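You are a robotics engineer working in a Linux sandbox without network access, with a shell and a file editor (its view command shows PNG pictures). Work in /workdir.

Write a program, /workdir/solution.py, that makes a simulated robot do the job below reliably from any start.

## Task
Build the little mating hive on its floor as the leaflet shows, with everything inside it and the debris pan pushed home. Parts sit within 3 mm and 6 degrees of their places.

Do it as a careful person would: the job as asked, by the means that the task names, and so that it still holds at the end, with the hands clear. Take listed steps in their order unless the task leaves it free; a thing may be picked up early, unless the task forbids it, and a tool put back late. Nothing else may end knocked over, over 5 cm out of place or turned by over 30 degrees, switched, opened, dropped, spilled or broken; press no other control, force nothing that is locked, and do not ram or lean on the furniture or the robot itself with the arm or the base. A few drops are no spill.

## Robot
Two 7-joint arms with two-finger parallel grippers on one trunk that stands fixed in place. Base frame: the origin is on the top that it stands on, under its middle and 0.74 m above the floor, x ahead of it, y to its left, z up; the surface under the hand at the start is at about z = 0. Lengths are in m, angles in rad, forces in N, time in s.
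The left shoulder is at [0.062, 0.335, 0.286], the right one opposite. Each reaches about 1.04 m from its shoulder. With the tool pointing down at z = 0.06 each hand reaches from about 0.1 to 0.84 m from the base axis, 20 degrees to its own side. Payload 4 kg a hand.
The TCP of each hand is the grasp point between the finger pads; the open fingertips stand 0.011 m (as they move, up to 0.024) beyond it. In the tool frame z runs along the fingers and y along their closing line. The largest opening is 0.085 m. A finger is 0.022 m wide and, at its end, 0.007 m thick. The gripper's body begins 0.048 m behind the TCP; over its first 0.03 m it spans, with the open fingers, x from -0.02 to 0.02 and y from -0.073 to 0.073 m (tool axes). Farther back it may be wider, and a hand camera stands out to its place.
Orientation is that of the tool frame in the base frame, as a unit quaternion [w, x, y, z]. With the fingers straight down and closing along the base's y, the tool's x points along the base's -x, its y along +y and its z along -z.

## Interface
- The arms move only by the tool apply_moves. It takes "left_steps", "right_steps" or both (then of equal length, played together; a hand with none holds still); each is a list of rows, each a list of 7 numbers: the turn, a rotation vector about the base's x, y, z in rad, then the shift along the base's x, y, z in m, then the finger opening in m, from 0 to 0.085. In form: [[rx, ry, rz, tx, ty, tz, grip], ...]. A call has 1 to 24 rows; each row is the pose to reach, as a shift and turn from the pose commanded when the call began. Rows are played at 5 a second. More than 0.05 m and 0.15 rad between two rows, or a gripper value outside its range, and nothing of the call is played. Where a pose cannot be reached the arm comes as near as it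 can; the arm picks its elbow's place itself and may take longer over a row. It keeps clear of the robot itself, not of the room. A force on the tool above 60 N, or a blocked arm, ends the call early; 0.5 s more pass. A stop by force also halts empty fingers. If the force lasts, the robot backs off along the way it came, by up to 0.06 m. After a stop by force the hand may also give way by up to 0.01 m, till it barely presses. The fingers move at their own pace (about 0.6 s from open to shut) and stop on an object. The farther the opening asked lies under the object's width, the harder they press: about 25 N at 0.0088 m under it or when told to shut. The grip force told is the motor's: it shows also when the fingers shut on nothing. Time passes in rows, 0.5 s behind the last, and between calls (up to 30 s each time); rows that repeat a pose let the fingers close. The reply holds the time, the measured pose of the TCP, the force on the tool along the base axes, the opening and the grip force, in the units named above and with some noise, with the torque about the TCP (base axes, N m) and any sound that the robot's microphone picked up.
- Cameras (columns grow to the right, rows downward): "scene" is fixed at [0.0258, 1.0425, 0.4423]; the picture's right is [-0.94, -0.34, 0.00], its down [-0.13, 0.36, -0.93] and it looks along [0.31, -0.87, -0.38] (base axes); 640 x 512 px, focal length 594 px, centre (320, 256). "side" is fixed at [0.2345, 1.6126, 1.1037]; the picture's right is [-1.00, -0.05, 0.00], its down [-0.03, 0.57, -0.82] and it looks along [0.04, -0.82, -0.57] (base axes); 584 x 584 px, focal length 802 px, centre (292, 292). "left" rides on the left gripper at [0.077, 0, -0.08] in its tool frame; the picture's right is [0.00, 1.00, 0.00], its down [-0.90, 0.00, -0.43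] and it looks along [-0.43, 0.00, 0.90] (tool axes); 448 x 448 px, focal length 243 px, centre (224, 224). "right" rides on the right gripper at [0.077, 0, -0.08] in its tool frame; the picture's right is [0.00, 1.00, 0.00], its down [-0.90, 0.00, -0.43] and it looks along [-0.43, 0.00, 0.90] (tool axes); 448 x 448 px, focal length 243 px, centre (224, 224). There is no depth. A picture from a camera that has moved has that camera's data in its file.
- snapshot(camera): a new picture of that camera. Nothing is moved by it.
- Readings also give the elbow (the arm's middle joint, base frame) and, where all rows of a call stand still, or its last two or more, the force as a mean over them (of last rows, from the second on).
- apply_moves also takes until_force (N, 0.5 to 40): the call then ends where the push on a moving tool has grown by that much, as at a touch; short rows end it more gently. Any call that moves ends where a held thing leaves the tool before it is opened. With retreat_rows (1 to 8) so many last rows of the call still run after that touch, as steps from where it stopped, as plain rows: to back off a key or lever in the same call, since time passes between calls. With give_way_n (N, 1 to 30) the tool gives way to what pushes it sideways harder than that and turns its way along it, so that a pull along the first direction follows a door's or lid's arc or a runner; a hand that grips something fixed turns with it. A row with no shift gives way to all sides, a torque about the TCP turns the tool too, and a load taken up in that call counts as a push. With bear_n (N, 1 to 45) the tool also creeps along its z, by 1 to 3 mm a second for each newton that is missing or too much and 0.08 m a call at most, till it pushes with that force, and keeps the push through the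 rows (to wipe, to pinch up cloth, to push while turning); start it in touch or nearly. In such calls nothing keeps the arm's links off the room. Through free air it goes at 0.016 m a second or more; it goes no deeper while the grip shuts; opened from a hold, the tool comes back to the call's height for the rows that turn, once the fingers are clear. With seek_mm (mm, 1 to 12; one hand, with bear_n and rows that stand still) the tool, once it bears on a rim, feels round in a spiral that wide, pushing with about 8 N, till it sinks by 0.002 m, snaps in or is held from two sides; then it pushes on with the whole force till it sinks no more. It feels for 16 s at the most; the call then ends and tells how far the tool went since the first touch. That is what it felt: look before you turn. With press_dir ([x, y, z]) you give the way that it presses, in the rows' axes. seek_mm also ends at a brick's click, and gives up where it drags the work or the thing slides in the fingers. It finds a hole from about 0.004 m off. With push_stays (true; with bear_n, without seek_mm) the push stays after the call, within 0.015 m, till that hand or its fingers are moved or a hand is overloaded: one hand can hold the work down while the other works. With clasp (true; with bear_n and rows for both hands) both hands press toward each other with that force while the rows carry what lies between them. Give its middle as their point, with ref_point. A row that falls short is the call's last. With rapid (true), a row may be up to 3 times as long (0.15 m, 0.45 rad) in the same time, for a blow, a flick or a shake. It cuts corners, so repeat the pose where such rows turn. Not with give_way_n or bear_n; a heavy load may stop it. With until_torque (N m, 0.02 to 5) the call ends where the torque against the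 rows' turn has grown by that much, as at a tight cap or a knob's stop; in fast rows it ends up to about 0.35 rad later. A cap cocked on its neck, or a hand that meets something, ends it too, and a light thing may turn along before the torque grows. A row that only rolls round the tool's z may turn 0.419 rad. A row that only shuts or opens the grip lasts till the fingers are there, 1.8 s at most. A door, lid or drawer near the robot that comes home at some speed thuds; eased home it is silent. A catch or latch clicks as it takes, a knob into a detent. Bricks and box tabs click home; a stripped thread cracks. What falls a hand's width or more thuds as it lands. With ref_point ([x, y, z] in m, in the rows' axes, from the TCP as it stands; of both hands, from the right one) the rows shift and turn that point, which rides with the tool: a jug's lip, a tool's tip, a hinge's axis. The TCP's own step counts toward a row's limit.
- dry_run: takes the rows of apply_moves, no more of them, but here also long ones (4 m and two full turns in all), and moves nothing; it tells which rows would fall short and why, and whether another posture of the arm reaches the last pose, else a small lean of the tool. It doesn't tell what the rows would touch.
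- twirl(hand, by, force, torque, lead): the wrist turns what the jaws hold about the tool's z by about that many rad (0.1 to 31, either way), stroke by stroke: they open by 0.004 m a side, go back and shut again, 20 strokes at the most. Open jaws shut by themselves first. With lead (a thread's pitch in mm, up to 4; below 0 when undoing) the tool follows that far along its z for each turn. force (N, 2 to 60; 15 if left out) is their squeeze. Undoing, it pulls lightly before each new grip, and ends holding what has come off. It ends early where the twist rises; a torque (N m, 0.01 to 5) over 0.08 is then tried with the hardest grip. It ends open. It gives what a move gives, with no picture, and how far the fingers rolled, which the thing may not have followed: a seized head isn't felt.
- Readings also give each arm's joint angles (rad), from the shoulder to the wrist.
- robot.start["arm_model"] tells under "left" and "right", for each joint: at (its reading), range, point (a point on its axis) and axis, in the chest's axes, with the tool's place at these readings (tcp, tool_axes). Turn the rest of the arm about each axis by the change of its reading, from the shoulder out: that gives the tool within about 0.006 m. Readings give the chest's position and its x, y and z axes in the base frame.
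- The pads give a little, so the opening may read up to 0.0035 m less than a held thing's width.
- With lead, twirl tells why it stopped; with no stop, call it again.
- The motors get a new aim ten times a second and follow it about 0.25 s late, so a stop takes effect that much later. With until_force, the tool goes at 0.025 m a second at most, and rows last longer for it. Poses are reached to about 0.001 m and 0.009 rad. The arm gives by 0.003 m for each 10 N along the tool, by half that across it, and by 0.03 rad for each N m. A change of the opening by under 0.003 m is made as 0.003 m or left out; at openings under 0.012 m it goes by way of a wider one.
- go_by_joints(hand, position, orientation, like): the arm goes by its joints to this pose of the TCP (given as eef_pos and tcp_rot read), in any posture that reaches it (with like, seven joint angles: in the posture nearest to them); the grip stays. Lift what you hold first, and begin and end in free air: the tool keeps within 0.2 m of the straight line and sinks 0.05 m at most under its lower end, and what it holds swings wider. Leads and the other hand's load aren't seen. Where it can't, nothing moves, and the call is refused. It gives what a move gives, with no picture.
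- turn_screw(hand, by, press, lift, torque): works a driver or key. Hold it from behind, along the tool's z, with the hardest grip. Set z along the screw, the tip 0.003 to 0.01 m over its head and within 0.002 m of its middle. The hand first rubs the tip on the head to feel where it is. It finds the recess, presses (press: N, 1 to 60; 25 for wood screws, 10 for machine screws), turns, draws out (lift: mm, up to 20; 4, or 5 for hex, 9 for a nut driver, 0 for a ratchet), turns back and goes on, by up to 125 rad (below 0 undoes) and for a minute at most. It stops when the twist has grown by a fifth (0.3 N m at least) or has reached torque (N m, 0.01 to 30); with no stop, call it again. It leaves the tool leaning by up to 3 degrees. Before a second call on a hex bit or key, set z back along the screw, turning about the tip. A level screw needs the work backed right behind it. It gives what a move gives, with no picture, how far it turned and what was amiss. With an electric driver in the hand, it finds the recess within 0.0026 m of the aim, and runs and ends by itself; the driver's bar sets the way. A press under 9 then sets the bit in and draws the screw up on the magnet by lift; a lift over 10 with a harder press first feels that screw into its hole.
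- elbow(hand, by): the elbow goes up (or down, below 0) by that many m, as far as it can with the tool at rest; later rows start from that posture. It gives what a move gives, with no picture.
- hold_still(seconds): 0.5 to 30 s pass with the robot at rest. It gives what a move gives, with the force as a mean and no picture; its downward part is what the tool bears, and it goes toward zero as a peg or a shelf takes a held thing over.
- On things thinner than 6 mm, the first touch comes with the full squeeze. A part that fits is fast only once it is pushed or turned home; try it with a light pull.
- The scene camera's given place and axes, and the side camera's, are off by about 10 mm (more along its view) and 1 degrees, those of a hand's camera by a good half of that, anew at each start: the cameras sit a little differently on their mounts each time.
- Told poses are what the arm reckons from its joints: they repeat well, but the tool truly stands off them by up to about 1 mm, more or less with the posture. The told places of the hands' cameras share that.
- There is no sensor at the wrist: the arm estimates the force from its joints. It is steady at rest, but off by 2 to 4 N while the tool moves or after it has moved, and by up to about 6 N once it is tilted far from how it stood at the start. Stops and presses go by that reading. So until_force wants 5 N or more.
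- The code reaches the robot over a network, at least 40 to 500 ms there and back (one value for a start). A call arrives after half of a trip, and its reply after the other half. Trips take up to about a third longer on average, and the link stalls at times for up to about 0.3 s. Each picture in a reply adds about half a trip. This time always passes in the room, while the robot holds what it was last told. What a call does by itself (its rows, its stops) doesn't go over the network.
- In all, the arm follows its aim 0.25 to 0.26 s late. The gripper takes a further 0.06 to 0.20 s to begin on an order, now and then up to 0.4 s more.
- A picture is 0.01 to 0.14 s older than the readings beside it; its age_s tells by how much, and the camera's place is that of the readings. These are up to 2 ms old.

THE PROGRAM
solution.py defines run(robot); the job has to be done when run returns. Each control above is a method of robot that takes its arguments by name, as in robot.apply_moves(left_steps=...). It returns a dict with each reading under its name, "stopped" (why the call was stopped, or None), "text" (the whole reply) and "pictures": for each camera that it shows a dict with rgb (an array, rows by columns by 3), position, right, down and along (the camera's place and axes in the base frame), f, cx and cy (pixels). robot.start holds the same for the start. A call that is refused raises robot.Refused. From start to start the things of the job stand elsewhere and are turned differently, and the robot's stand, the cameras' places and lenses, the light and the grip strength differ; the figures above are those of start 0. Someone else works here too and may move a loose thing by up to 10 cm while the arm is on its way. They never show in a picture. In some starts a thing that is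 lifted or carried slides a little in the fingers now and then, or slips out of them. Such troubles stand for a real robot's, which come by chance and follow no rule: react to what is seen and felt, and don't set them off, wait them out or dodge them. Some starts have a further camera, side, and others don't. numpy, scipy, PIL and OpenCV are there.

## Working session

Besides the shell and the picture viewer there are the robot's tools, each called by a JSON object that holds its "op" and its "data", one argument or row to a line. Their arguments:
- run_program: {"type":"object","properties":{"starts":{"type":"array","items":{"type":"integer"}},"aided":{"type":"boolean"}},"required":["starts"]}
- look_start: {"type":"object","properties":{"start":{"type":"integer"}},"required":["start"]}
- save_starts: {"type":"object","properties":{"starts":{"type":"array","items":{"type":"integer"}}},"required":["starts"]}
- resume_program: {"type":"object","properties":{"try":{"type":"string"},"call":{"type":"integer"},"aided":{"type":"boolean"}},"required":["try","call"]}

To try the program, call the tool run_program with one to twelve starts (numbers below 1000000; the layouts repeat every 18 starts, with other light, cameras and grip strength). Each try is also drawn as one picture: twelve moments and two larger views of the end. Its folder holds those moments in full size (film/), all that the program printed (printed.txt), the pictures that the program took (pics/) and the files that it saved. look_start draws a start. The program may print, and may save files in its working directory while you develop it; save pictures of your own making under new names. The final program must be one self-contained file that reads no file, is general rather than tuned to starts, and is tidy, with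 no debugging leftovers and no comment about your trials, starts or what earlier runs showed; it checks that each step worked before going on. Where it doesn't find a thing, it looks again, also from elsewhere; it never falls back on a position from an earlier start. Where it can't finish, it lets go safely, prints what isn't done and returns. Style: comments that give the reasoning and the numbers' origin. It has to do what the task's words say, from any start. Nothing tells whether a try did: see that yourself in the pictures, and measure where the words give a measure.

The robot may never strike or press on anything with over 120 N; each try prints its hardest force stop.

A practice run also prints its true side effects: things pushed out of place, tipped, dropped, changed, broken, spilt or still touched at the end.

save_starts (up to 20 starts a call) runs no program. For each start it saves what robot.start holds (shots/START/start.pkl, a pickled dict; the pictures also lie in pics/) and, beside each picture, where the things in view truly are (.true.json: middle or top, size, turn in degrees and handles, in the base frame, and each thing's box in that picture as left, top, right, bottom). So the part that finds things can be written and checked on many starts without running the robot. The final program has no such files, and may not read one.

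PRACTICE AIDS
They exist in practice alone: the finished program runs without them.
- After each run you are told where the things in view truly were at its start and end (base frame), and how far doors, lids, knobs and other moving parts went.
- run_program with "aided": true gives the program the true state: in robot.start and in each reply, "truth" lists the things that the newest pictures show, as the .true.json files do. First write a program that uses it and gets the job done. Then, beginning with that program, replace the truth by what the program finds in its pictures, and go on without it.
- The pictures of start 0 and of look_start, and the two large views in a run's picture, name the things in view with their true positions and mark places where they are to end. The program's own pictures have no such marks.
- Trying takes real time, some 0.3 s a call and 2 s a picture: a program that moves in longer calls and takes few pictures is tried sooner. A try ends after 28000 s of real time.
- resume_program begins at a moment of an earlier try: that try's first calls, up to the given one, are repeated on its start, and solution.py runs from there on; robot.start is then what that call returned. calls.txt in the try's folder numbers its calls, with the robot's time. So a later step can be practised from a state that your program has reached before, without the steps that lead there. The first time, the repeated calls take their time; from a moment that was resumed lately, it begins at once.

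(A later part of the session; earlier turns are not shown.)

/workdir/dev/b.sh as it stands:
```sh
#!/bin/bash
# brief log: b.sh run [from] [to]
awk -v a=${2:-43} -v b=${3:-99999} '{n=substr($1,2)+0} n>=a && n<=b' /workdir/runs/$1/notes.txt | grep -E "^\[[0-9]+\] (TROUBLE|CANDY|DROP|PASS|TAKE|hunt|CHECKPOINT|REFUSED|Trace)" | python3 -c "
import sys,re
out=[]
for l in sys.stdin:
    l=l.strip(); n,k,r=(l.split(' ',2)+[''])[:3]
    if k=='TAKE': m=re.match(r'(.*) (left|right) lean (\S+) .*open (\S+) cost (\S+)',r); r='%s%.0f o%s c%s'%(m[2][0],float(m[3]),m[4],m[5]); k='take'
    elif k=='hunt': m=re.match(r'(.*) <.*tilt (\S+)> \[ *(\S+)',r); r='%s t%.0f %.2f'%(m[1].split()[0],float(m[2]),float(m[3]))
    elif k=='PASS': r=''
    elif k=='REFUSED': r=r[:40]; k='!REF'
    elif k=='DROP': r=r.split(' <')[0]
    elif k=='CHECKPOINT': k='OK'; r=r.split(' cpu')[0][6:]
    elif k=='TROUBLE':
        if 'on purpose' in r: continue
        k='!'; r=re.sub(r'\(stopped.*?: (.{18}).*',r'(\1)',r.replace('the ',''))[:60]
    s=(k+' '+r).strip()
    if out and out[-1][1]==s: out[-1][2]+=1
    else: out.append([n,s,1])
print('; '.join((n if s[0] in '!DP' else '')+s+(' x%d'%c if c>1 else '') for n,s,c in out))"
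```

```bash
cd /workdir; sed -n 1,450p src/i_job.py
```

```text
# ----------------------------------------------------------------------------
# The job.
# ----------------------------------------------------------------------------
DOWN = np.diag([-1.0, 1, -1])
# How far under a thing's width the jaws are sent: 10 mm gives the full grip.
SQUEEZE = {CANDY: 3 * MM}
# The things that stand safely on the bare table.
STABLE = FLOOR, PAN, FEEDER, CANDY, BLOCK, CROWN, CELL, ROOF
# Till the walls are found the arms keep between their own columns, and within 0.75 m.
CAGE = Shape(mirrored(box(900, (400, 900), (0, 1500), PLAIN), 1) + box((750, 900), 400, (0, 1500), PLAIN), spacing=1.0)
GROUND = Thing("ground", None, np.eye(4))
TRIES = 14
BY_TABLE, BY_HAND = "by way of the table", "from hand to hand"
# The slot is 14 mm high and the pan 12: the heights over its bottom at which the pan is tried.
PAN_LIFTS = 1.4 * MM, 2.2 * MM, 0.6 * MM, 3 * MM


def slab(height):
    """Stands for whatever hasn't been seen yet."""
    return Thing("unseen", Shape(box(1500, 1500, (0, height), PLAIN), spacing=1.0), np.eye(4))


class Job:
    def __init__(self, robot):
        self.world = World()
        self.rig = Rig(robot, self.world)
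        self.floor = self.world.floor
        self.built, self.site, self.witness, self.pan_tries = [], None, None, 0
        # Of the held part: the step that puts it back, and by which way its grip is to be changed first.
        self.origin, self.staging = None, None
        self.failures = collections.Counter()

    # ---- Looking round ----

    def survey(self):
        """Find everything, and learn the cameras' mounts from it."""
        world, rig = self.world, self.rig
        # Till the table has been seen, the hands stay high and the limbs over 200 mm.
        world.scene, world.unseen = [], [slab(200)]
        views = []
        for hand in rig.hands:
            rig.rise(hand, 0.42)
        # The hand that is farthest over on the other's side goes first.
        order = sorted(rig.hands, key=lambda h: h.T[1, 3] * np.sign(h.arm.shoulder[1]))
        for hand in order:
            posture = hand.arm.solve(pose((0.33, 0.2 * np.sign(hand.arm.shoulder[1]), 0.45), DOWN), 0)[0][0]
            rig.travel(hand, np.r_[posture[:6], 2.4 * np.sign(hand.q[6])])
        for hand in order:
            start = hand.q
            for quarter in range(4):
                rig.swing(hand, start - quarter * np.pi / 2 * np.sign(start[6]) * np.eye(7)[6])
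                views.append(rig.picture(hand))
            hand.camera.learn_table(views[-4:])
        world.unseen = []
        world.find(world.room, views)
        self.first_calibration(views)
        self.search([world.room], views)
        world.square_room(views)
        self.search([world.floor, world.wall_rack, world.frame_rack, world.crown, world.pan, world.roof,
                     world.feeder, world.candy, world.block, world.cell], views, [world.stand])
        # Close and slanting views of the floor fix the mounts along their lines of sight.
        corners = carry(self.floor.T, FLOOR.balls[:12, :3])
        for hand in order:
            for side in 1, -1:
                wanted = unit(EZ + side * 0.7 * EY)
                views.append(rig.look(corners, 0.27, [hand], lambda directions: 3 * (1 - directions @ wanted)))
        views = [view for view in views if view]
        self.calibrate(views)
        for thing in world.crown, *world.side_walls:
            world.orient(thing, views, world.scene)

    def first_calibration(self, views):
        """Learn the mounts roughly from the floor, which has the most edges, wherever it seems to be."""
        world, floor = self.world, self.floor
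        floor.T = np.eye(4)
        for floor.T in likely_places(views, world.scene, [floor], world.on_table, 3):
            world.admit(floor)
            world.orient(floor, views, world.scene)
            if self.calibrate(views):
                return
            world.forget(floor)
            for view in views:
                view.camera.error, view.slip = np.zeros((2, 6))

    def calibrate(self, views):
        """Learn the mounts from the floor, then from all that is known; tells whether the floor showed."""
        world = self.world
        locked = careful_fit(views, world.scene, {self.floor: standing(10 * MM, 0.1)}, [[self.floor]], mounts=True)
        world.orient(self.floor, locked, world.scene)
        parts = [thing for thing in world.scene if thing.shape in GRASPS]
        free = {thing.on or thing: standing(10 * MM, 0.1) for thing in parts}
        for thing in free:
            world.confirm(thing, views, False)
        free.update({thing: standing(0.5 * MM, 0.01) for thing in parts if thing.on})
        fit(views, world.scene, free, parts, (3, 2, 2, 1.5, 1.5, 1.5), mounts=True)
        for view in locked:
            view.camera.doubt = 2 * MM
        for view in views:
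            view.mask_robot()
        return bool(locked)

    def search(self, things, views, optional=(), near=None):
        """Find these things in the views, looking further where the table has been seen worst."""
        world, rig = self.world, self.rig
        places = np.mgrid[-0.3:1.15:0.04, -1:1:0.04, 0.02:1].reshape(3, -1).T
        for _ in range(12):
            for thing in [*things, *optional]:
                if thing not in world.scene and views:
                    world.find(thing, views, near)
            lost = [thing for thing in things if thing not in world.scene]
            spots = places[world.on_table(places[:, :2], 0.04)]
            spots = spots[room_from_things(np.c_[spots + 0.03 * EZ, 0 * spots[:, 0]][:, None], world.scene) > 0.03]
            spots = spots[room_from_balls(np.c_[spots, 0 * spots[:, 0]][:, None], np.vstack([POLE_BALLS] + [h.column() for h in rig.hands])) > 0.01]
            seen = np.zeros(len(spots))
            for view in views:
                points = carry(inverse(view.T), spots)
                seen += view.visible(points, world.scene) * (0.6 / np.linalg.norm(points, axis=1)) ** 2
            need = np.exp(-seen) * (1 if near is None else np.exp(-np.linalg.norm(spots - near[0], axis=1) ** 2 / near[1] ** 2))
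            if not lost:
                return
            apart_squared = ((spots[:, None] - spots) ** 2).sum(2)
            middle = (np.exp(-apart_squared / 0.15 ** 2) @ need).argmax()
            patch = spots[np.argsort(apart_squared[middle] / need)[:12]]
            more = self.look_from_afar(patch + 0.15 * EZ, 0.25)
            views += more
            places = places if more else places[np.linalg.norm(places - spots[middle], axis=1) > 0.15]
        raise Impasse("not found: " + ", ".join(thing.name for thing in lost))

    def look_from_afar(self, points, distance, dislike=None):
        """A list with a picture, if a camera gets there with the hands kept over whatever hasn't been seen."""
        world, rig = self.world, self.rig
        for hand in rig.hands:
            rig.rise(hand, 0.2 + (2 * hand.load.shape.radius if hand.load else 0))
        world.unseen = [slab(150)] + [Thing("unseen walls", CAGE, np.eye(4))] * (world.room not in world.scene)
        try:
            view = rig.look(points, distance, None, dislike)
        finally:
            world.unseen = []
        return [view] if view else []

    # ---- Choosing where to build ----

    def unplaced(self, shape):
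        return [thing for thing in self.world.things if thing.shape is shape and thing not in self.built]

    def host(self, step):
        """The thing that has the step's seat."""
        return next((thing for thing in self.world.things if thing.shape is step.on), GROUND)

    def ways(self, step):
        return step.ways(self.host(step).T)

    def takes(self, part, at=None, pinching=False):
        """Each hand's ways to take the part; those that have failed before are dearer."""
        choices = GRASPS[part.shape] + (pinches(part.shape) if pinching else [])
        return {hand: {grasp: found._replace(cost=found.cost + self.failures[hand, part] + self.failures[hand, grasp])
                       for grasp, found in takings(self.rig, hand, part, part.T if at is None else at, choices).items()}
                for hand in self.rig.hands}

    def rehearse(self, site, takes, limit):
        """What all the steps would cost with the floor at this site, as far as the limit."""
        poses = [(thing, thing.on, thing.at) for thing in self.world.things]
        self.floor.T, total, left = site, 0, list(takes)
        for step in STEPS:
            part = next(part for part in left if part.shape is step.shape)
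            left.remove(part)
            ways = self.ways(step)
            transfer = best_transfer(self.rig, part, ways, takes[part])
            if transfer is None:
                # A part can be set down and taken afresh, if only some grasp brings it to its seat.
                possible = any(givings(self.rig, hand, part, ways, GRASPS[part.shape]) for hand in self.rig.hands)
                total += 12 if possible and part.shape in STABLE else 40 if possible else np.inf
            else:
                total += min(transfer.cost, 12)
            part.on, part.at = self.host(step), step.seat
            if total > limit:
                break
        for thing, thing.on, thing.at in poses:
            pass
        return total

    def choose_site(self):
        """Where to build: where the floor is, if the job can be done there, else on free table.

        It needs room all round, and 150 mm before the slot for the pan and the hand that brings it.
        """
        world, rig = self.world, self.rig
        parts = [thing for thing in world.things if thing.shape in GRASPS and thing is not self.floor]
        takes = {part: self.takes(part) for part in parts}
        pan_way = [chain((x, -0.075, 0.008), (x, -0.19, 0.008), 0.012) for x in (-0.05, 0, 0.05)]
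        hands_over = [(0, -0.215, 0.02, 0.01), (0, -0.215, 0.11, 0.03), (-0.13, 0, 0.13, 0.03)]
        balls = np.vstack([FLOOR.balls[:40] * [1, 1, 1, 0], *pan_way, hands_over])
        others = [thing for thing in world.scene if thing not in (self.floor, world.pan)]
        poses, costs = free_places(rig, level(self.floor.T), balls, others, 0.05, 24)
        clear = room_from_things(placed(poses, FLOOR.balls), [world.pan], table=False) > 0.01
        here = self.floor.T
        # Moving the floor is reckoned as dear as setting a part down on the way.
        best, chosen = np.inf, here
        if len(poses) and not differ(poses[0], here, 2 * MM, 0.03):
            best = self.rehearse(here, takes, np.inf) - 8
        NOTE("site here", here, best, len(poses))
        floor_takes = self.takes(self.floor)
        for site in itertools.islice(spread_out(poses[clear], costs[clear]), 8):
            if best < 22:
                break
            transfer = best_transfer(rig, self.floor, self.ways(set_down(self.floor, site)), floor_takes)
            total = np.inf if transfer is None else transfer.cost + self.rehearse(site, takes, best - transfer.cost)
            NOTE("site", site, transfer and transfer.cost, total)
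            if total < best:
                best, chosen = total, site
        if best == np.inf:
            raise Impasse("no place on the table has room to build in")
        return chosen

    # ---- Measuring ----

    def locate(self, hand, part):
        """Bring the part's pose, and its neighbours', up to date from the hand's camera."""
        world = self.world
        views = [self.rig.picture(hand)]
        base = part.on or part
        if not world.find(base, views, (base.middle(), MOVED), True):
            raise Trouble(f"the {base.name} isn't where it was")
        if part.on:
            free = {base: standing(MM, 0.01), part: ASKEW if base is self.floor else IN_RACK}
            fit(views, world.scene, free, family(base, world.scene))
            if part.shape is SIDE_WALL:
                world.orient(part, views, world.scene)
            NOTE("racked", part.name, part.T, support(views, world.scene, [part]))
        world.refresh(views, part.middle(), [base])

    def pictures(self, hand):
        return [self.rig.picture(h) for h in (hand, self.witness) if h]

    def measure(self, views, part, host=GROUND, doubt=ASKEW):
        """Fit the part, held or just let go, and the host with all on it to the views; tells the part's support."""
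        world, base, hand = self.world, host.on or host, self.holder()
        if hand and not hand.holds():
            raise Trouble(f"the {part.name} has slipped out")
        group = [thing for thing in family(base, world.scene) if thing is not part and base is not GROUND]
        free = {thing: standing(5 * MM, 0.05) if thing is base else SEATED for thing in group}
        free[part] = IN_JAWS if hand else doubt
        for afresh in False, True:
            was = part.at, base.T
            base.T = level(base.T)
            if hand:
                hand.square_load()
            careful_fit(views, world.scene, free, [things for things in ([part], group) if things])
            found, ground = support(views, world.scene, [part]), support(views, world.scene, group)
            NOTE("measure", part.name, inverse(host.T) @ part.T, "in hand", (part.at - was[0])[:3, 3] * 1000, "base", (base.T - was[1])[:3, 3] * 1000,
                 np.array(found), np.array(ground), [round(support([v], world.scene, [part]).edges, 2) for v in views])
            moved, slid = ground.length > 300 and ground.edges < 0.45, hand and found.score < FAIR
            if afresh or not (moved or slid):
                break
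            if moved and not world.find(base, views, (base.middle(), MOVED)):
                raise Trouble(f"the {base.name} isn't where it was")
            if slid:
                world.follow(part, views, 1.7 if hand.grasp.straight else 0.7)
        if hand and missing(found, part.shape):
            raise Trouble(f"the {part.name} isn't seen in the jaws")
        return found

    def call_witness(self, hand, points, postures, anew=False):
        """Bring the other hand's camera to where it sees these points, clear of the hand's postures.

        A picture tells little along its line of sight.  The holder's own camera looks along
        the pads, so the witness looks across them; anew, it looks square to how it did before.
        """
        rig = self.rig
        across = unit([side * hand.T[:3, 1] + 0.7 * EZ for side in (1, -1)])
        before = unit((rig.other(hand).T @ MOUNT)[:3, 3] - points.mean(0))

        def dislike(directions):
            sights = np.linspace(0.01, 0.2, 20)[:, None, None, None] * directions[:, None] + points
            hidden = room_from_balls(np.concatenate([sights, 0 * sights[..., :1]], -1).transpose(1, 2, 0, 3), holder) < 2 * MM
            return 3 * (abs(directions @ before) if anew else 1 - (directions @ across.T).max(1)) + 2 * hidden.mean(1)

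        holder = hand.arm.balls(postures[len(postures) // 2], hand.gap)[0]
        keep_off = hand.arm.balls(postures, WIDE, hand.load_balls()).reshape(-1, 4) + [0, 0, 0, 0.015]
        self.witness = rig.aim_camera(points, 0.15 + np.linalg.norm(points[0] - points.mean(0)), [rig.other(hand)], dislike, keep_off)
        NOTE("witness", self.witness and (inverse(self.floor.T) @ self.witness.T @ MOUNT)[:3, 3] * 1000)

    # ---- Taking ----

    def grip(self, part, transfer):
        """Close the jaws on the part.  It is looked at twice on the way down, in case it has been moved."""
        rig, hand, grasp, plan = self.rig, transfer.hand, transfer.grasp, transfer.take
        NOTE("TAKE", part.name, hand.name, "lean", np.degrees(np.arccos(-grasp.tool[2, 2])), grasp.tool[:3, 3] * 1000, grasp.tool[:3, 1], "open", plan.opening * 1000, "cost", transfer.cost)
        planned, self.witness, hand.grasp = part.T, None, grasp
        on_part = inverse(planned) @ plan.way[0] @ grasp.tool
        rig.make_way(hand, plan.postures)
        rig.travel(hand, plan.postures[0], plan.opening)
        start, off = hand.aim, way_off(plan.way[0] @ grasp.tool, grasp.straight)
        try:
            for back in (plan.way[-1] - plan.way[0])[2, 3], 0.04, 0:
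                goal = shifted(part.T @ on_part, off * back)
                # Fingers that reach down to the table may touch it a little early.
                if rig.line(hand, goal, until_force=7):
                    if back or differ(hand.T, goal, 2.5 * MM, 0.05):
                        raise Trouble(f"the hand met something on its way to the {part.name}")
                    rig.line(hand, shifted(hand.aim, off * MM))
                if back:
                    self.locate(hand, part)
                    if differ(part.T, planned, 8 * MM, 0.12):
                        raise Trouble(f"the {part.name} has moved")
            self.close(hand, part, plan.opening)
        except Trouble:
            rig.line(hand, shifted(hand.aim, off * ((start - hand.aim)[:3, 3] @ off)))
            raise
        in_rack = part.on in (self.world.wall_rack, self.world.frame_rack)
        on_table = part.on is None and part.shape in STABLE and not differ(part.T, level(part.T), 2 * MM, 0.03)
        self.origin = set_down(part, part.at, part.on) if in_rack or on_table else None

    def close(self, hand, part, opening):
        """Shut the jaws on the part; they open again if they don't find its width."""
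        self.rig.jaws(hand, hand.grasp.width - SQUEEZE.get(part.shape, 10 * MM))
        NOTE("gap", hand.gap * 1000, "of", hand.grasp.width * 1000)
        if not hand.holds():
            self.rig.jaws(hand, opening)
            raise Trouble(f"the jaws missed the {part.name}")

    def take(self, part, transfer):
        """Pick the part up, and see how it lies in the jaws."""
        rig, hand, way = self.rig, transfer.hand, transfer.take.way
        self.grip(part, transfer)
        hand.take_over(part)
        hand.square_load((0, 1, 0, 1, 0, 1))
        start, gripped, hand.grasp = hand.aim, part.at, hand.grasp_as_it_is()
        first_bite = hand.bite()
        for height, row in (0.035, 0.007), ((way[-1] - way[0])[2, 3], 0.02):
            if rig.line(hand, shifted(start, EZ * height), row) or not hand.holds():
                raise Trouble(f"the {part.name} didn't come up")
        self.measure(self.pictures(hand), part)
        NOTE("lifted", np.linalg.norm((part.at @ inverse(gripped))[:3, 3]) * 1000, np.degrees(apart(part.at, gripped)[1]), first_bite, hand.bite())
        # A part that has slid out to the last 5 mm of the pads is gripped afresh.
        if hand.bite() < min(110, first_bite / 2):
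            if self.origin:
                self.insert(hand, self.origin)
                raise Trouble(f"the {part.name} slid in the jaws")
            self.staging = self.staging or BY_TABLE

    def held_fit(self, hand, step):
        """The best way to bring what the hand holds, as it lies there, to the step's seat."""
        grasp = hand.grasp_as_it_is()
        return givings(self.rig, hand, hand.load, self.ways(step), [grasp], least=-2 * MM).get(grasp)

    def let_go(self, hand, opening, carrier):
        """Open the jaws and draw the hand back; the part stays on the carrier (None: the table)."""
        hand.hand_over(carrier)
        self.rig.jaws(hand, opening)
        start, off = hand.aim, way_off(hand.aim, hand.grasp.straight)
        self.rig.line(hand, shifted(start, off * 0.03), 0.008)
        self.rig.line(hand, shifted(start, off * 0.08))

    def givings(self, part, step):
        """Each hand's ways to bring the part to the step's seat."""
        return {hand: givings(self.rig, hand, part, self.ways(step), GRASPS[part.shape]) for hand in self.rig.hands}

    def pass_on(self, hand, step):
        """Let the other hand take the held part by a grasp that leads on to the step's seat; tells whether there is one."""
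        rig, part, taker = self.rig, hand.load, self.rig.other(hand)
        gives = self.givings(part, step)
        options = onward(part.shape, hand.grasp_as_it_is(), gives[taker], gives[hand])
        options.sort(key=lambda option: option[0] + self.failures[taker, option[1]])
        for _, grasp in options[:12:2]:
            postures = meeting(rig, hand, grasp)
            if postures:
                break
        else:
            return False
        NOTE("PASS", part.name, hand.name, grasp.tool[:3, 3] * 1000, grasp.tool[:3, 2], options[0][0])
        self.failures[taker, grasp] += 1
        rig.travel(hand, postures[0][0])
        self.witness, taker.grasp, opening = None, grasp, grasp.width + PASSING_MARGIN
        planned = part.T
        self.measure(self.pictures(hand), part)
        if differ(part.T, planned, 8 * MM, 0.12):
            raise Trouble(f"the {part.name} has shifted in the jaws")
        rig.travel(taker, postures[1][1], opening)
        start, self.witness = taker.aim, taker
        try:
            for back in PASSING_BACKS[[2, 0]]:
                self.measure(self.pictures(hand), part)
                if differ(part.T, planned, 10 * MM, 0.15) or rig.line(taker, part.T @ grasp.tool @ back, until_force=7):
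                    raise Trouble(f"the {taker.name} hand can't get at the {part.name}")
            self.close(taker, part, opening)
        except Trouble:
            rig.line(taker, start)
            raise
        hand.hand_over(None)
        taker.take_over(part)
        taker.square_load((0, 1, 0, 1, 0, 1))
        taker.grasp, self.witness, self.staging = taker.grasp_as_it_is(), hand, None
        rig.jaws(hand, hand.grasp.width + PASSING_MARGIN)
        rig.line(hand, hand.aim @ PASSING_BACKS[-1], 0.01)
        self.measure(self.pictures(taker), part)
        return True

    # ---- Fitting a part ----

    def insert(self, hand, step):
        """Bring the held part down into the step's seat and let go of it."""
        rig, part, host = self.rig, hand.load, self.host(step)
        plan = self.held_fit(hand, step)
        if plan is None:
            raise Trouble(f"the {part.name} can't be brought there as it is held")
        end, mouth, hover, *free = inverse(host.T) @ plan.way
        planned, full = plan.way[0] @ inverse(part.at), (mouth - end)[2, 3]
        # A part that is to touch down is sent 1.5 mm too far.  The first 6 mm show whether it enters.
        deepest = full + 1.5 * MM * (step.drop == 0)
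        first = min(deepest, 6 * MM)

        def tool(at, depth=0.0):
            return host.T @ shifted(at, -depth * EZ) @ inverse(part.at)

        def depth():
            """How far the highest of the leading corners has come past the mouth."""
            return (carry(mouth, step.corners) - carry(inverse(host.T) @ part.T, step.corners))[:, 2].min()

        def gauge(twice=False):
            views = self.pictures(hand)
            if twice and self.witness:
                self.call_witness(hand, carry(host.T @ hover, step.corners), plan.postures, anew=True)
                views += self.pictures(None)
            self.measure(views, part, host)

        def enter():
            for attempt in range(8):
                # The broad parts hide their seats from the holder's camera.
                gauge(twice=part.shape in (CROWN, ROOF) or attempt % 2)
                # The pictures may be off by a few tenths of a millimetre, which is all the
                # play that the grooves have: so further tries scatter ever more widely.
                scatter = DICE.normal(0, 0.3 * MM * attempt ** 0.5, 3) * [1, 1, 0]
                rig.home_in(hand, tool(shifted(hover, scatter)), carry(part.at, step.corners), EZ)
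                NOTE("lined up", attempt, inverse(host.T) @ part.T)
                stopped = rig.line(hand, shifted(hand.aim, -EZ * (first + (hover - mouth)[2, 3])), MM, until_force=6)
                # A part that lands on a rim may slide or turn in the jaws unfelt.
                gauge()
                NOTE("entered", bool(stopped), depth() * 1000, hand.force)
                if depth() > min(full, first) - 2 * MM:
                    return
                rig.line(hand, tool(hover), 4 * MM)
            self.staging = BY_TABLE
            raise Trouble(f"the {part.name} won't go in")

        def sink():
            for _ in range(3):
                if depth() < full - 8 * MM:
                    rig.line(hand, tool(mouth, full - 4 * MM), until_force=10)
```

```bash
cd /workdir; sed -n 451,900p src/i_job.py
```

```text
                if depth() > full - 8 * MM:
                    rig.line(hand, tool(mouth, deepest), MM, until_force=7)
                NOTE("seated", depth() * 1000, inverse(host.T) @ part.T, hand.force)
                if depth() < full - 2 * MM:
                    gauge()
                if depth() > full - 2 * MM:
                    return
                rig.line(hand, tool(mouth, depth() - 3 * MM), 2 * MM)
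            raise Trouble(f"the {part.name} sticks")

        self.witness = None
        rig.make_way(hand, plan.postures)
        rig.travel(hand, plan.postures[-1])
        if host is not GROUND:
            self.call_witness(hand, carry(host.T @ hover, step.corners), plan.postures)
        gauge()
        if differ(tool(end), planned, 10 * MM, 0.12):
            raise Trouble(f"the way for the {part.name} has to be planned anew")
        try:
            for at in (*free[::-1], hover):
                if rig.line(hand, tool(at), until_force=8):
                    raise Trouble(f"the {part.name} met something on its way")
            if step.entry == 0:
                # One camera tells heights poorly, but the table is felt.
                rig.line(hand, tool(end, 8 * MM), 1.5 * MM, until_force=6)
            else:
                enter()
                if deepest > first:
                    sink()
        except Trouble:
            for at in [hover] * int(depth() > -4 * MM) + free:
                rig.line(hand, tool(at))
            raise
        self.let_go(hand, plan.opening, None if host is GROUND or step is PAN_BEFORE else host.on or host)
        # The part has sunk from where it was let go to its seat's level.
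        part.T = level(part.T, host.T @ step.seat)

    def bring_fingers(self, part, way, choices):
        """Bring a hand to where it can begin to push the part along the way; tells the hand and the grasp."""
        rig = self.rig
        options = [(plan, grasp, hand) for hand in rig.hands for grasp, plan in fits(rig, hand, part, way, choices, [(0, 0)]).items()]
        if not options:
            raise Impasse(f"no hand can push the {part.name}")
        plan, grasp, hand = min(options, key=lambda option: option[0].cost + travels(option[0].postures[-1] - option[2].q))
        NOTE("PUSH", hand.name, grasp.tool[:3, 3] * 1000, plan.cost)
        self.witness = None if self.witness is hand else self.witness
        rig.make_way(hand, plan.postures)
        rig.travel(hand, plan.postures[-1])
        return hand, grasp

    def centre_candy(self):
        """The candy falls the last 56 mm and may bounce 5 mm aside; then the fingertips draw it to the feeder's middle."""
        rig, candy, feeder = self.rig, self.world.candy, self.world.feeder
        view = rig.look(carry(feeder.T, CANDY.balls[:8, :3]), 0.2, None, lambda ways: 30 * (1 - ways[:, 2]) + 10 * abs(ways @ feeder.T[:3, 0]))
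        if view is None:
            raise Trouble("no camera gets over the feeder")
        self.measure([view], feeder, self.floor, SEATED)
        self.world.find_candy(view)
        off = (candy.T - feeder.T)[:3, 3] * [1, 1, 0]
        NOTE("CANDY", (inverse(feeder.T) @ candy.T)[:3, 3] * 1000)
        if np.linalg.norm(off) < 1.6 * MM:
            return
        start = shifted(level(feeder.T, candy.T), off)
        hand, grasp = self.bring_fingers(candy, np.array([shifted(start, -off), start, shifted(start, 0.1 * EZ)]), PRESSES)
        rig.jaws(hand, grasp.width)
        try:
            if rig.line(hand, start @ grasp.tool, until_force=6) or not rig.line(hand, shifted(hand.aim, -8 * MM * EZ), 0.5 * MM, until_force=5):
                raise Trouble("the fingers didn't come down on the candy")
            # The arm gives by 0.3 mm for each newton: so this presses with 8 N.
            rig.line(hand, shifted(hand.aim, -2.5 * MM * EZ), MM)
            NOTE("   pressed", hand.force, inverse(feeder.T) @ hand.T)
            rig.line(hand, shifted(hand.aim, -off - 0.5 * MM * unit(off)), MM, hold=2)
            NOTE("   drawn", hand.force, inverse(feeder.T) @ hand.T)
            candy.T = shifted(candy.T, -off)
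        finally:
            rig.line(hand, shifted(hand.aim, 6 * MM * EZ), 2 * MM)
            rig.line(hand, shifted(hand.aim, 0.1 * EZ))
            rig.jaws(hand, WIDE)
        raise Trouble(f"the candy lay {np.linalg.norm(off) / MM:.1f} mm off the feeder's middle")

    # ---- The pan ----

    def pan_within(self, side, angle, nearest, farthest):
        """Whether the pan lies this well in line with its slot, with its nose between these depths in it."""
        at = inverse(self.floor.T) @ self.world.pan.T
        depth = at[1, 3] + PAN.most[1] - FLOOR.least[1]
        return at[2, 2] > 0.995 and at[2, 3] < 0.01 and abs(at[0, 3]) < side and abs(yaw_of(at)) < angle and nearest < depth < farthest

    def pan_started(self):
        return self.pan_within(5 * MM, 0.1, 4 * MM, 0.12)

    def start_pan(self):
        """Lift the pan from before its slot and put its nose in.

        The slot leaves 1 mm of play each way, and the loose floor gives way to a miss unfelt.
        Pictures tell heights no better than that, but a lift from the table is exact.
        """
        rig, pan, floor = self.rig, self.world.pan, self.floor
        inside = shifted(PAN_STARTED, EZ * PAN_LIFTS[self.pan_tries % len(PAN_LIFTS)])
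        before, nose = shifted(inside, -14 * MM * EY), np.array([PAN.most * [side, 1, 0.2] for side in (1, -1)])
        transfer = best_transfer(rig, pan, [floor.T @ np.array([inside, before])], self.takes(pan))
        if transfer is None:
            raise Trouble("no hand can bring the debris pan into its slot")
        self.grip(pan, transfer)
        hand, self.pan_tries = transfer.hand, self.pan_tries + 1
        try:
            self.call_witness(hand, carry(pan.T, nose), np.array([hand.q, *transfer.give.postures]))
            pan.T = level(pan.T)
            self.measure(self.pictures(hand), pan, floor, standing(3 * MM, 0.05))
            hand.take_over(pan)
            # The pads lay the knob flat against themselves, but leave it turned as it is.
            pan.at = pose(rotation=turn(np.cross(pan.at[:3, 2], unit(pan.at[:3, 2] * [1, 0, 1])))) @ pan.at
            hand.grasp = hand.grasp_as_it_is()
            NOTE("pan gripped", inverse(floor.T) @ pan.T)
            rig.line(hand, shifted(hand.aim, EZ * inside[2, 3]), 2 * MM)
            rig.home_in(hand, level(floor.T) @ before @ inverse(pan.at), carry(pan.at, nose), floor.T[:3, 1])
            NOTE("lined up", inverse(floor.T) @ pan.T)
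            rig.line(hand, shifted(hand.aim, (floor.T @ (inside - before))[:3, 3]), 2 * MM, until_force=6)
            self.measure(self.pictures(hand), pan, floor)
            if not self.pan_started():
                rig.line(hand, shifted(hand.aim, -8 * MM * floor.T[:3, 1]), 4 * MM)
                rig.line(hand, shifted(hand.aim, -EZ * inside[2, 3]), 2 * MM, until_force=6)
                raise Trouble("the debris pan missed its slot")
        finally:
            self.let_go(hand, transfer.give.opening, None)
            pan.T = level(pan.T)

    def push_home(self):
        """Push the pan by its knob to the back of the slot, where the floor gives way by a few mm; tells the hand."""
        rig, pan = self.rig, self.world.pan
        start = shifted(PAN_HOME, EY * ((inverse(self.floor.T) @ pan.T - PAN_HOME)[1, 3] - 3 * MM))
        places = np.array([PAN_HOME, start, shifted(start, 0.06 * EZ)])
        expected = pan.T
        hand, grasp = self.bring_fingers(pan, self.floor.T @ places, PUSHES)
        self.seen_near(self.pictures(hand), pan, self.floor)
        if not self.pan_started() or math.dist(pan.T[:2, 3], expected[:2, 3]) > 4 * MM:
            raise Trouble("the debris pan isn't where it was let go")
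        rig.jaws(hand, grasp.width)
        home, behind, _ = self.floor.T @ places @ grasp.tool
        inward = self.floor.T[:3, 1]
        try:
            if rig.line(hand, behind, until_force=7):
                raise Trouble("the hand met something on its way to the debris pan")
            rig.line(hand, shifted(home, 7 * MM * inward), 3 * MM, until_force=12)
            pan.on, pan.at = self.floor, PAN_HOME
            rig.line(hand, shifted(hand.aim, -10 * MM * inward))
        finally:
            rig.line(hand, shifted(hand.aim, 0.08 * EZ))
            rig.jaws(hand, WIDE)
        return hand

    def place_pan(self):
        pan = self.world.pan
        if pan.on is self.floor and self.looks_seated(pan, PAN_IN):
            return
        if self.holder() or not self.pan_within(8 * MM, 0.15, -0.03, 0.12):
            self.settle_floor()
            self.locate(*self.deliver(PAN_BEFORE))
        if not self.pan_started():
            self.start_pan()
        self.check(self.pictures(self.push_home()), pan, PAN_IN)

    # ---- Checking ----

    def seen_near(self, views, part, host, doubt=ASKEW):
        """Measure a part that has been let go; if it doesn't show where it should, it has to be looked for."""
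        found = self.measure(views, part, host, doubt)
        if missing(found, part.shape):
            part.fix_to(None)
            self.world.forget(part)
            raise Trouble(f"the {part.name} isn't where it was let go")
        return found

    def check(self, views, part, step):
        """See that the part lies in the step's seat, and count it as built in."""
        host = self.host(step)
        found = self.seen_near(views, part, host, IN_SLOT if part.shape is PAN else ASKEW)
        distance, angle = min((apart(inverse(host.T) @ part.T, seat) for seat in step.seats), key=lambda found: found[1])
        NOTE("CHECK", part.name, distance * 1000, np.degrees(angle), np.array(found))
        # The job allows 3 mm and 6 degrees.  The candy is drawn to its place afterwards.
        if part.shape is not CANDY and (distance > 2.7 * MM or angle > 0.08 and part.shape is not CELL):
            raise Trouble(f"the {part.name} sits {distance / MM:.1f} mm and {math.degrees(angle):.0f} degrees off its place")
        self.built.append(part)

    def look_twice(self, part):
        """Pictures of the part from two directions, as square to each other as may be."""
        def dislike(directions):
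            if views:
                return 3 * abs(directions @ unit(views[0].T[:3, 3] - part.middle()))
            # The feeder is looked at end on, to see which end is open.
            return 8 * (1 - abs(directions @ part.T[:3, 2])) * (part.shape is FEEDER)

        views = []
        for _ in range(2):
            view = self.rig.look(carry(part.T, part.shape.balls[:30, :3]), 0.14 + part.shape.radius, None, dislike)
            views += [view] if view else []
        return views

    def looks_seated(self, part, step):
        """Look afresh at a part that seemed to sit badly, before it is taken out again."""
        try:
            self.check(self.look_twice(part), part, step)
        except Trouble:
            if part not in self.world.scene:
                raise
        return part in self.built

    # ---- The whole ----

    def holder(self):
        return next((hand for hand in self.rig.hands if hand.load), None)

    def detour(self, part, takes, step=None, limit=np.inf):
        """The cost of a way by a free place on the table, the step to that place, and the transfer there.

        With a step, the part must get on from there to that seat, at a cost under the limit.  It
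        is stood upright if that can be done; else a fallen part is laid down as it lies.
        """
        rig, options = self.rig, []
        others = [thing for thing in self.world.scene if thing is not part and thing.on is not part]
        for rest, lying_down in (level(part.T), False), (part.shape.rested(part.T), True):
            if options or lying_down and rest[2, 2] > 0.9:
                break
            spots = spread_out(*free_places(rig, rest, part.shape.balls[:30], others, 0.07, 8))
            for tried, spot in enumerate(itertools.islice(spots, 400)):
                first = best_transfer(rig, part, self.ways(set_down(part, spot)), takes)
                second = first and best_transfer(rig, part, self.ways(step or set_down(part, spot)), self.takes(part, spot, lying_down))
                if second:
                    options.append((first.cost + second.cost if second.cost < limit else np.inf, set_down(part, spot), first))
                if len(options) == 8 or tried > 40 and (options or part.T[2, 2] < 0.9):
                    break
        return min([(np.inf, None, None), *options], key=lambda option: option[0])

    def plan(self, step):
        """A part for the step, its transfer (or None), and by which way its grip is to be changed (or None)."""
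        # One that sits badly in the hive comes first, then one that lies loose, perhaps on its twins.
        ranked = collections.defaultdict(list)
        for part in self.unplaced(step.shape):
            ranked[0 if part.on is self.floor else 1 if part.on is None else 2].append(part)
        for _, parts in sorted(ranked.items()):
            best = np.inf, parts[0], None, None
            for pinching in False, True:
                for part in parts:
                    best = min([best, *self.options(step, part, self.takes(part, pinching=pinching), best[0])], key=lambda option: option[0])
                if best[0] < 18:
                    break
            if best[2]:
                break
        return best[1:]

    def options(self, step, part, takes, limit):
        """Costs, with what plan tells, for bringing the part to the step's seat: straight, or
        where that is dear or can't be done, by way of the table or the other hand."""
        direct = best_transfer(self.rig, part, self.ways(step), takes)
        if direct:
            limit = min(limit, direct.cost)
            yield direct.cost, part, direct, None
        if limit > 11 and part.shape in STABLE and any(takes.values()):
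            cost, _, transfer = self.detour(part, takes, step, limit - 6)
            limit = min(limit, cost + 3)
            yield cost + 3, part, transfer, BY_TABLE
        if limit > 18 and any(takes.values()):
            gives = self.givings(part, step)
            for hand, take in takes.items():
                for grasp in sorted(take, key=lambda grasp: grasp.cost + take[grasp].cost)[:60:3]:
                    for cost, _ in onward(part.shape, grasp, gives[self.rig.other(hand)], gives[hand])[:1]:
                        cost += grasp.cost + take[grasp].cost
                        yield cost, part, Transfer(hand, grasp, take[grasp], None, cost), BY_HAND

    def fetch(self, step):
        """Take a part for the step, or else a loose part that is in its way; tells the hand."""
        world = self.world
        wanted, transfer, self.staging = part, _, _ = self.plan(step)
        ends = np.array([wanted.middle(), self.ways(step)[0][0, :3, 3]])
        for other in [thing for thing in world.scene if thing.shape in STABLE and thing.on is None and thing not in (wanted, self.floor)]:
            if transfer is None and other.shape.distance(carry(inverse(other.T), ends)).min() < 0.15:
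                world.forget(other)
                freed = self.plan(step)[1]
                world.admit(other)
                part, transfer, self.staging = other, freed and self.detour(other, self.takes(other))[2], BY_TABLE
        if transfer is None:
            raise Impasse(f"no hand can bring the {wanted.name} to its place")
        try:
            self.take(part, transfer)
        except Trouble:
            self.failures.update({(transfer.hand, part): 0.3, (transfer.hand, transfer.grasp): 0.3})
            raise
        return transfer.hand

    def put_aside(self, hand, step=None):
        """Set the held part where it can be taken afresh, for the step if there is one; tells whether there is such a place."""
        part, aside = hand.load, None
        if part.shape in STABLE:
            aside = self.detour(part, {hand: {hand.grasp_as_it_is(): Fit(None, hand.q[None], 0, 0)}}, step)[1]
        aside = aside or self.origin and self.held_fit(hand, self.origin) and self.origin
        if aside:
            self.insert(hand, aside)
            self.locate(hand, part)
        return bool(aside)

    def deliver(self, step):
        """Bring a part to the step's seat, changing the grip on it where that is needed; tells the hand and the part."""
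        for _ in range(5):
            hand = self.holder() or self.fetch(step)
            part = hand.load
            if not self.staging and self.held_fit(hand, step):
                self.insert(hand, step)
                return hand, part
            by_table = self.staging == BY_TABLE if self.staging else part.shape in STABLE
            changes = (self.put_aside, self.pass_on) if by_table else (self.pass_on, self.put_aside)
            if not (any(change(hand, step) for change in changes) if part.shape is step.shape else self.put_aside(hand)):
                # With no other grip to be had, this one has to do.
                self.staging = None
        raise Trouble(f"no grip brings the {part.name} to its place")

    def settle_floor(self):
        """Have the floor stand where the job can be done, also if someone has moved it."""
        def astray():
            return self.site is None or differ(self.floor.T, self.site, 0.03, 0.3)

        hand = self.holder()
        if hand is None and astray():
            self.site = self.choose_site()
        if hand.load is self.floor if hand else astray():
            self.locate(*self.deliver(set_down(self.floor, self.site)))

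    def place(self, step):
        if not any(part.on is self.floor and self.looks_seated(part, step) for part in self.unplaced(step.shape)):
            hand, part = self.deliver(step)
            self.check(self.pictures(hand), part, step)

    def reseat(self, part, views):
        """Whether the part has dropped into its rack or a seat that was below it; then it rides on that again."""
        was = part.T
        for step in (step for step in (self.origin, *STEPS[1:], PAN_IN) if step and step.on and step.shape is part.shape):
            host = self.host(step)
            for at in host.T @ np.array(step.seats):
                filled = any(other.shape is part.shape and not differ(other.T, at, 0.01, np.pi) for other in self.world.scene if other is not part)
                if not filled and not differ(level(was, at), at, 0.025, np.pi if part.shape is CELL else 0.5):
                    part.T = at
                    self.world.admit(part)
                    if self.measure(views, part, host).score > SURE:
                        part.fix_to(host.on or host)
                        return True
                    self.world.forget(part)
        part.T = was
        return False

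    def look_for(self, thing):
        """Find a thing that has fallen or been moved, and see what it has done to its neighbours.

        It is looked for from three sides, and then from more and ever farther round.
        """
        world, views, was = self.world, [], thing.middle() * [1, 1, 0]
        square = 0.06 * np.array([[*corner, 0.5] for corner in CORNERS])
        for attempt in range(10):
            place = thing.middle() * [1, 1, 0] + (attempt > 3) * turn(EZ * 2.4 * attempt) @ EX * 0.025 * attempt
            sights = unit(np.reshape([view.T[:3, 3] - place for view in views[-3:]], (-1, 3)))
            views += self.look_from_afar(place + square, 0.32, lambda ways: 3 * ((ways @ sights.T).clip(0) ** 4).sum(1) + 2 * abs(ways[:, 2] - 0.8))
            if attempt < 2 or len(views) < 2:
                continue
            if attempt == 2:
                world.refresh(views, was, [])
            if thing.shape not in GRASPS or thing is self.floor:
                # A rack is known by its parts; if those have been knocked over, it stands where it did.
                if world.find(thing, views, (was, 0.25)) or attempt > 3 and thing is not self.floor:
                    world.admit(thing)
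            elif not self.reseat(thing, views) and world.hunt(thing, views[-5:], 0.2 + 0.02 * attempt):
                # Close pictures tell its ways round apart.
                views += self.look_twice(thing)
                world.hunt(thing, views[-4:], 0.06)
            if thing in world.scene:
                return world.review(views, thing.middle(), [thing, *self.built])
        self.search([thing], views, near=(was, 0.3))

    def recover(self):
        """Look for what has been lost from the jaws or from sight."""
        world, hand = self.world, self.holder()
        if hand and not hand.holds():
            world.forget(hand.load)
            self.let_go(hand, hand.grasp.width + 12 * MM, None)
        for thing in world.things:
            if thing.on is None and thing not in world.scene and thing is not world.stand:
                self.look_for(thing)

    def persist(self, action, *arguments):
        """Try a step again after each trouble, up to TRIES times."""
        tries = 0
        while True:
            try:
                if tries and action != self.survey:
                    self.recover()
                return action(*arguments)
            except Trouble as trouble:
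                NOTE("TROUBLE", trouble)
                tries += trouble.tries
                if tries >= TRIES:
                    raise

    def carry_out(self, step):
        if step is PAN_BEFORE:
            return self.persist(self.place_pan)
        self.persist(self.place, step)
        if step is CANDY_IN:
            try:
                self.persist(self.centre_candy)
            except Trouble as trouble:
                # That is no reason to leave the rest unbuilt.
                print(f"The candy may lie over 3 mm aside in the feeder: {trouble}.")

    def build(self):
        self.persist(self.survey)
        for step in STEPS:
            self.carry_out(step)

    def stand_back(self):
        """Put down what is still held, and draw the arms up out of the way."""
        rig, hand = self.rig, self.holder()
        if hand and hand.holds():
            with contextlib.suppress(Trouble):
                self.put_aside(hand)
        if hand and hand.load:
            # With nowhere to take it, the part is lowered till it rests.
            if hand.holds():
                rig.line(hand, shifted(hand.aim, -EZ * hand.aim[2, 3]), until_force=6)
            self.let_go(hand, hand.grasp.width + 12 * MM, None)
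        for hand in rig.hands:
            if self.floor in self.world.scene:
                rig.park(hand, np.array([[*self.floor.middle(), 0.25]]))


def run(robot):
    job = Job(robot)
    try:
        job.build()
    except Trouble as trouble:
        print(f"Stopped: {trouble}.")
    with contextlib.suppress(Trouble):
        job.stand_back()
    left = [thing.name for step in dict.fromkeys(step.shape for step in STEPS) for thing in job.unplaced(step)]
    print("Not in place: " + ", ".join(left) + "." if left else "The hive is built.")
```

```bash
cd /workdir; for s in 8 10 20; do echo "== $s"; dev/b.sh 026_start$s | cut -c1-2500; done; grep -n "confirm crown" runs/026_start10/notes.txt | head -20; grep -n "confirm crown" runs/026_start20/notes.txt | head
```

```text
== 8
OK; take r0 o49 c0.482; take r0 o40 c0.107; take r0 o40 c0.0474; OK debris pan; take r12 o69 c0.421; [160]! feeder has moved; take r12 o69 c0.774; OK feeder; take r0 o56 c1.17; CANDY [-0.  -1.5  2. ]; OK candy; take l0 o32 c0.802; OK end wall; take r0 o32 c1.36; OK entrance wall; take l0 o32 c0.215; OK side wall; take r0 o32 c0.144; OK side wall; take r12 o30 c0.617; OK excluder; take r12 o74 c1.87; [531]! entrance block sits 9.8 mm and 0 degrees off its place; take r12 o74 c1.82; [666]! entrance block won't go in; take r12 o74 c2.14; [691]! entrance block didn't come up; hunt entrance t90 0.79; hunt entrance t90 0.80; take r48 o36 c4.66; take r12 o74 c2.48; OK entrance block; take r0 o42 c2.22; [789]! frame didn't come up; hunt frame t70 0.87; hunt frame t70 0.85; take l90 o30 c15.1; [821]! jaws missed frame; take l90 o30 c15.5; [833]! jaws missed frame; take r90 o30 c15.8; [844]! frame has moved; take l90 o30 c16.5; [860]PASS; OK frame; take r0 o42 c1.63; [961]! frame sits 8.3 mm and 1 degrees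 off its place; take r0 o42 c1.69; [980]! frame didn't come up; take r0 o42 c3.4; [1026]! frame met something on its way x2; OK frame; [1083]! frame sits 7.6 mm and 1 degrees off its place; [1089]! no hand can bring frame to its place x3; Traceback (most recent call last):
== 10
take r0 o40 c0.0436; [102]! debris pan isn't seen in jaws; take r0 o40 c1.56; [110]! debris pan has moved; take r24 o40 c2.69; [118]! hand met something on its way to debris pan; take r12 o24 c5.35; [127]! debris pan has moved; take r48 o24 c10.9; [133]! debris pan has moved; take r24 o40 c3.71; [141]! hand met something on its way to debris pan; take r24 o30 c5.55; [147]! debris pan has moved; take r24 o40 c4.71; [153]! debris pan has moved; take r12 o24 c5.61; [159]! debris pan has moved; take r24 o40 c5.52; [168]! debris pan isn't where it was; hunt debris t9 0.71 x2; hunt entrance t6 0.74; hunt end t1 0.77; hunt side t6 0.68; hunt side t5 0.68; take r12 o40 c3.7; take r0 o40 c2.74; [249]! debris pan isn't where it was let go; take r0 o40 c2.75; OK debris pan; take r0 o69 c0.126; OK feeder; take r0 o56 c3.19; CANDY [-1.  0.  2.]; OK candy; take r12 o32 c1.56; OK end wall; take r12 o32 c0.435; OK entrance wall; take l0 o32 c0.175; OK side wall; take l0 o32 c0.368; OK side wall; take r12 o30 c2.1; OK excluder; take l12 o74 c1.75; OK entrance block; take l0 o42 c2.86; OK frame; take l12 o42 c1.71; OK frame; take l0 o42 c2.46; [810]! frame sits 2.9 mm and 1 degrees off its place; OK frame; take l0 o38 c0.266; OK crown board; take l36 o45.6 c3.98; [1017]! queen cell won't go in; take r0 o45.6 c0.0757; [1208]! queen cell won't go in; take l0 o45.6 c0.069; [1398]! queen cell won't go in; take r0 o45.6 c0.0579; [1454]!REF go_by_joints it found no way there; noth x7; [1582]! queen cell won't go in; take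 l0 o45.6 c0.0617; [1776]! queen cell won't go in; take r0 o45.6 c0.0669; [1795]! queen cell isn't where it was; hunt queen t0 0.75; hunt queen t0 0.73; take l0 o45.6 c0.0938; [1979]! queen cell won't go in; take l0 o45.6 c0.128; [2014]! queen cell slid in jaws; take r0 o45.6 c0.383; [2197]! queen cell won't go in; take l0 o45.6 c0.372; [2258]!REF go_by_joints it found no way there; noth x3; [2371]! queen cell won't go in; take r0 o45.6 c0.369; [2467]!REF go_by_joints it found no way there; noth; [2553]! queen cell won't go in; take r0 o45.6 c0.382; [2612]!REF go_by_joints it found no way there; noth x4; [2741]! queen cell won't go in; take r48 o45.6 c4.4; [2914]! queen cell won't go in; take r0 o45.6 c0.385; [3081]! queen cell won't go in; Traceback (most recent call last):
== 20
OK; take r0 o49 c0.0489; take r0 o40 c0.0874; take r0 o40 c0.0386; OK debris pan; take r12 o69 c0.916; OK feeder; take l12 o85 c3.28; CANDY [ 1.  -0.5  2. ]; OK candy; take r0 o32 c0.876; OK end wall; take r12 o32 c2.03; OK entrance wall; take r0 o32 c0.173; OK side wall; take r0 o32 c0.247; OK side wall; take l0 o30 c0.162; OK excluder; take l24 o74 c5.4; OK entrance block; take l0 o42 c1.95; OK frame; take l0 o42 c1.22; OK frame; take l0 o42 c1.32; OK frame; take l0 o38 c0.213; OK crown board; take l0 o45.6 c0.149; [897]! queen cell won't go in; [909]! queen cell isn't where it was; hunt queen t76 0.62; hunt queen t76 0.70; take l48 o45.6 c3.72; [1082]! queen cell won't go in; take l0 o45.6 c0.066; [1270]! queen cell won't go in; take l0 o45.6 c0.0405; [1321]!REF go_by_joints it found no way there; noth x8; [1451]! queen cell won't go in; take l0 o45.6 c0.0554; [1632]! queen cell won't go in; take l48 o45.6 c4.16; [1763]! queen cell won't go in; take l0 o45.6 c0.0815; [1891]!REF go_by_joints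 it found no way there; noth x2; [1945]! queen cell won't go in; take r0 o45.6 c0.0685; [2124]! queen cell won't go in; take l0 o45.6 c0.0802; [2305]! queen cell won't go in; [2316]! queen cell isn't where it was; hunt queen t76 0.59; hunt queen t76 0.64; take l84 o45.6 c0.225; take r36 o45.6 c3.76; [2545]! queen cell won't go in; take l0 o45.6 c0.0952; [2735]! queen cell won't go in; [2746]! queen cell isn't where it was; Traceback (most recent call last):
10:[28] confirm crown board <321.3 558.2 0.1 yaw -8.54 tilt 0.03> Support(score=np.float64(0.6344419843344298), edges=np.float64(0.6469058304099834), colours=np.float64(0.48073313689620867), length=np.int64(3244))
11:[28] confirm crown board <727.4 -338.5 0.0 yaw -98.99 tilt 0.00> Support(score=np.float64(0.09886294308725062), edges=np.float64(0.11313057969135062), colours=np.float64(0.3738834659645005), length=np.int64(2314))
12:[28] confirm crown board <17.0 -561.0 0.0 yaw -168.96 tilt 0.01> Support(score=np.float64(0.09080772524930597), edges=np.float64(0.1073514669015721), colours=np.float64(0.34589179701256734), length=np.int64(1998))
13:[28] confirm crown board <268.3 579.0 -0.0 yaw -98.30 tilt 0.01> Support(score=np.float64(0.10891432768837349), edges=np.float64(0.13787326310152806), colours=np.float64(0.28995974446597667), length=np.int64(2796))
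33:[41] confirm crown board <321.6 557.9 0.2 yaw -8.59 tilt 0.04> Support(score=np.float64(0.6334468528577254), edges=np.float64(0.6459851258290998), colours=np.float64(0.48059046180779785), length=np.int64(3242))
429:[626] confirm crown board <322.5 558.0 0.3 yaw 171.39 tilt 0.19> Support(score=np.float64(0.6669516430486052), edges=np.float64(0.6760557693491017), colours=np.float64(0.48653346851952484), length=np.int64(1364))
533:[821] confirm crown board <321.4 557.7 0.4 yaw 171.32 tilt 0.17> Support(score=np.float64(0.7278283158176799), edges=np.float64(0.7278283158176799), colours=np.float64(0.7214168822402521), length=np.int64(1674))
534:[824] confirm crown board <321.6 558.3 0.5 yaw 171.35 tilt 0.08> Support(score=np.float64(0.7704766168162263), edges=np.float64(0.7704766168162263), colours=np.float64(0.7836429385840232), length=np.int64(1584))
10:[28] confirm crown board <371.4 548.1 -0.0 yaw -41.58 tilt 0.03> Support(score=np.float64(0.7745870532253821), edges=np.float64(0.7745870532253821), colours=np.float64(0.6014694006408879), length=np.int64(3234))
24:[43] confirm crown board <371.9 547.9 -0.1 yaw -41.68 tilt 0.05> Support(score=np.float64(0.7802283456653688), edges=np.float64(0.7802283456653688), colours=np.float64(0.6077530101030355), length=np.int64(3278))
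372:[687] confirm crown board <372.8 547.4 -0.0 yaw 138.19 tilt 0.13> Support(score=np.float64(0.8217707094570552), edges=np.float64(0.8217707094570552), colours=np.float64(0.6981553916186514), length=np.int64(1680))
374:[690] confirm crown board <372.6 547.3 0.1 yaw 138.25 tilt 0.10> Support(score=np.float64(0.8206650795213526), edges=np.float64(0.8206650795213526), colours=np.float64(0.7621215628171332), length=np.int64(1482))
```

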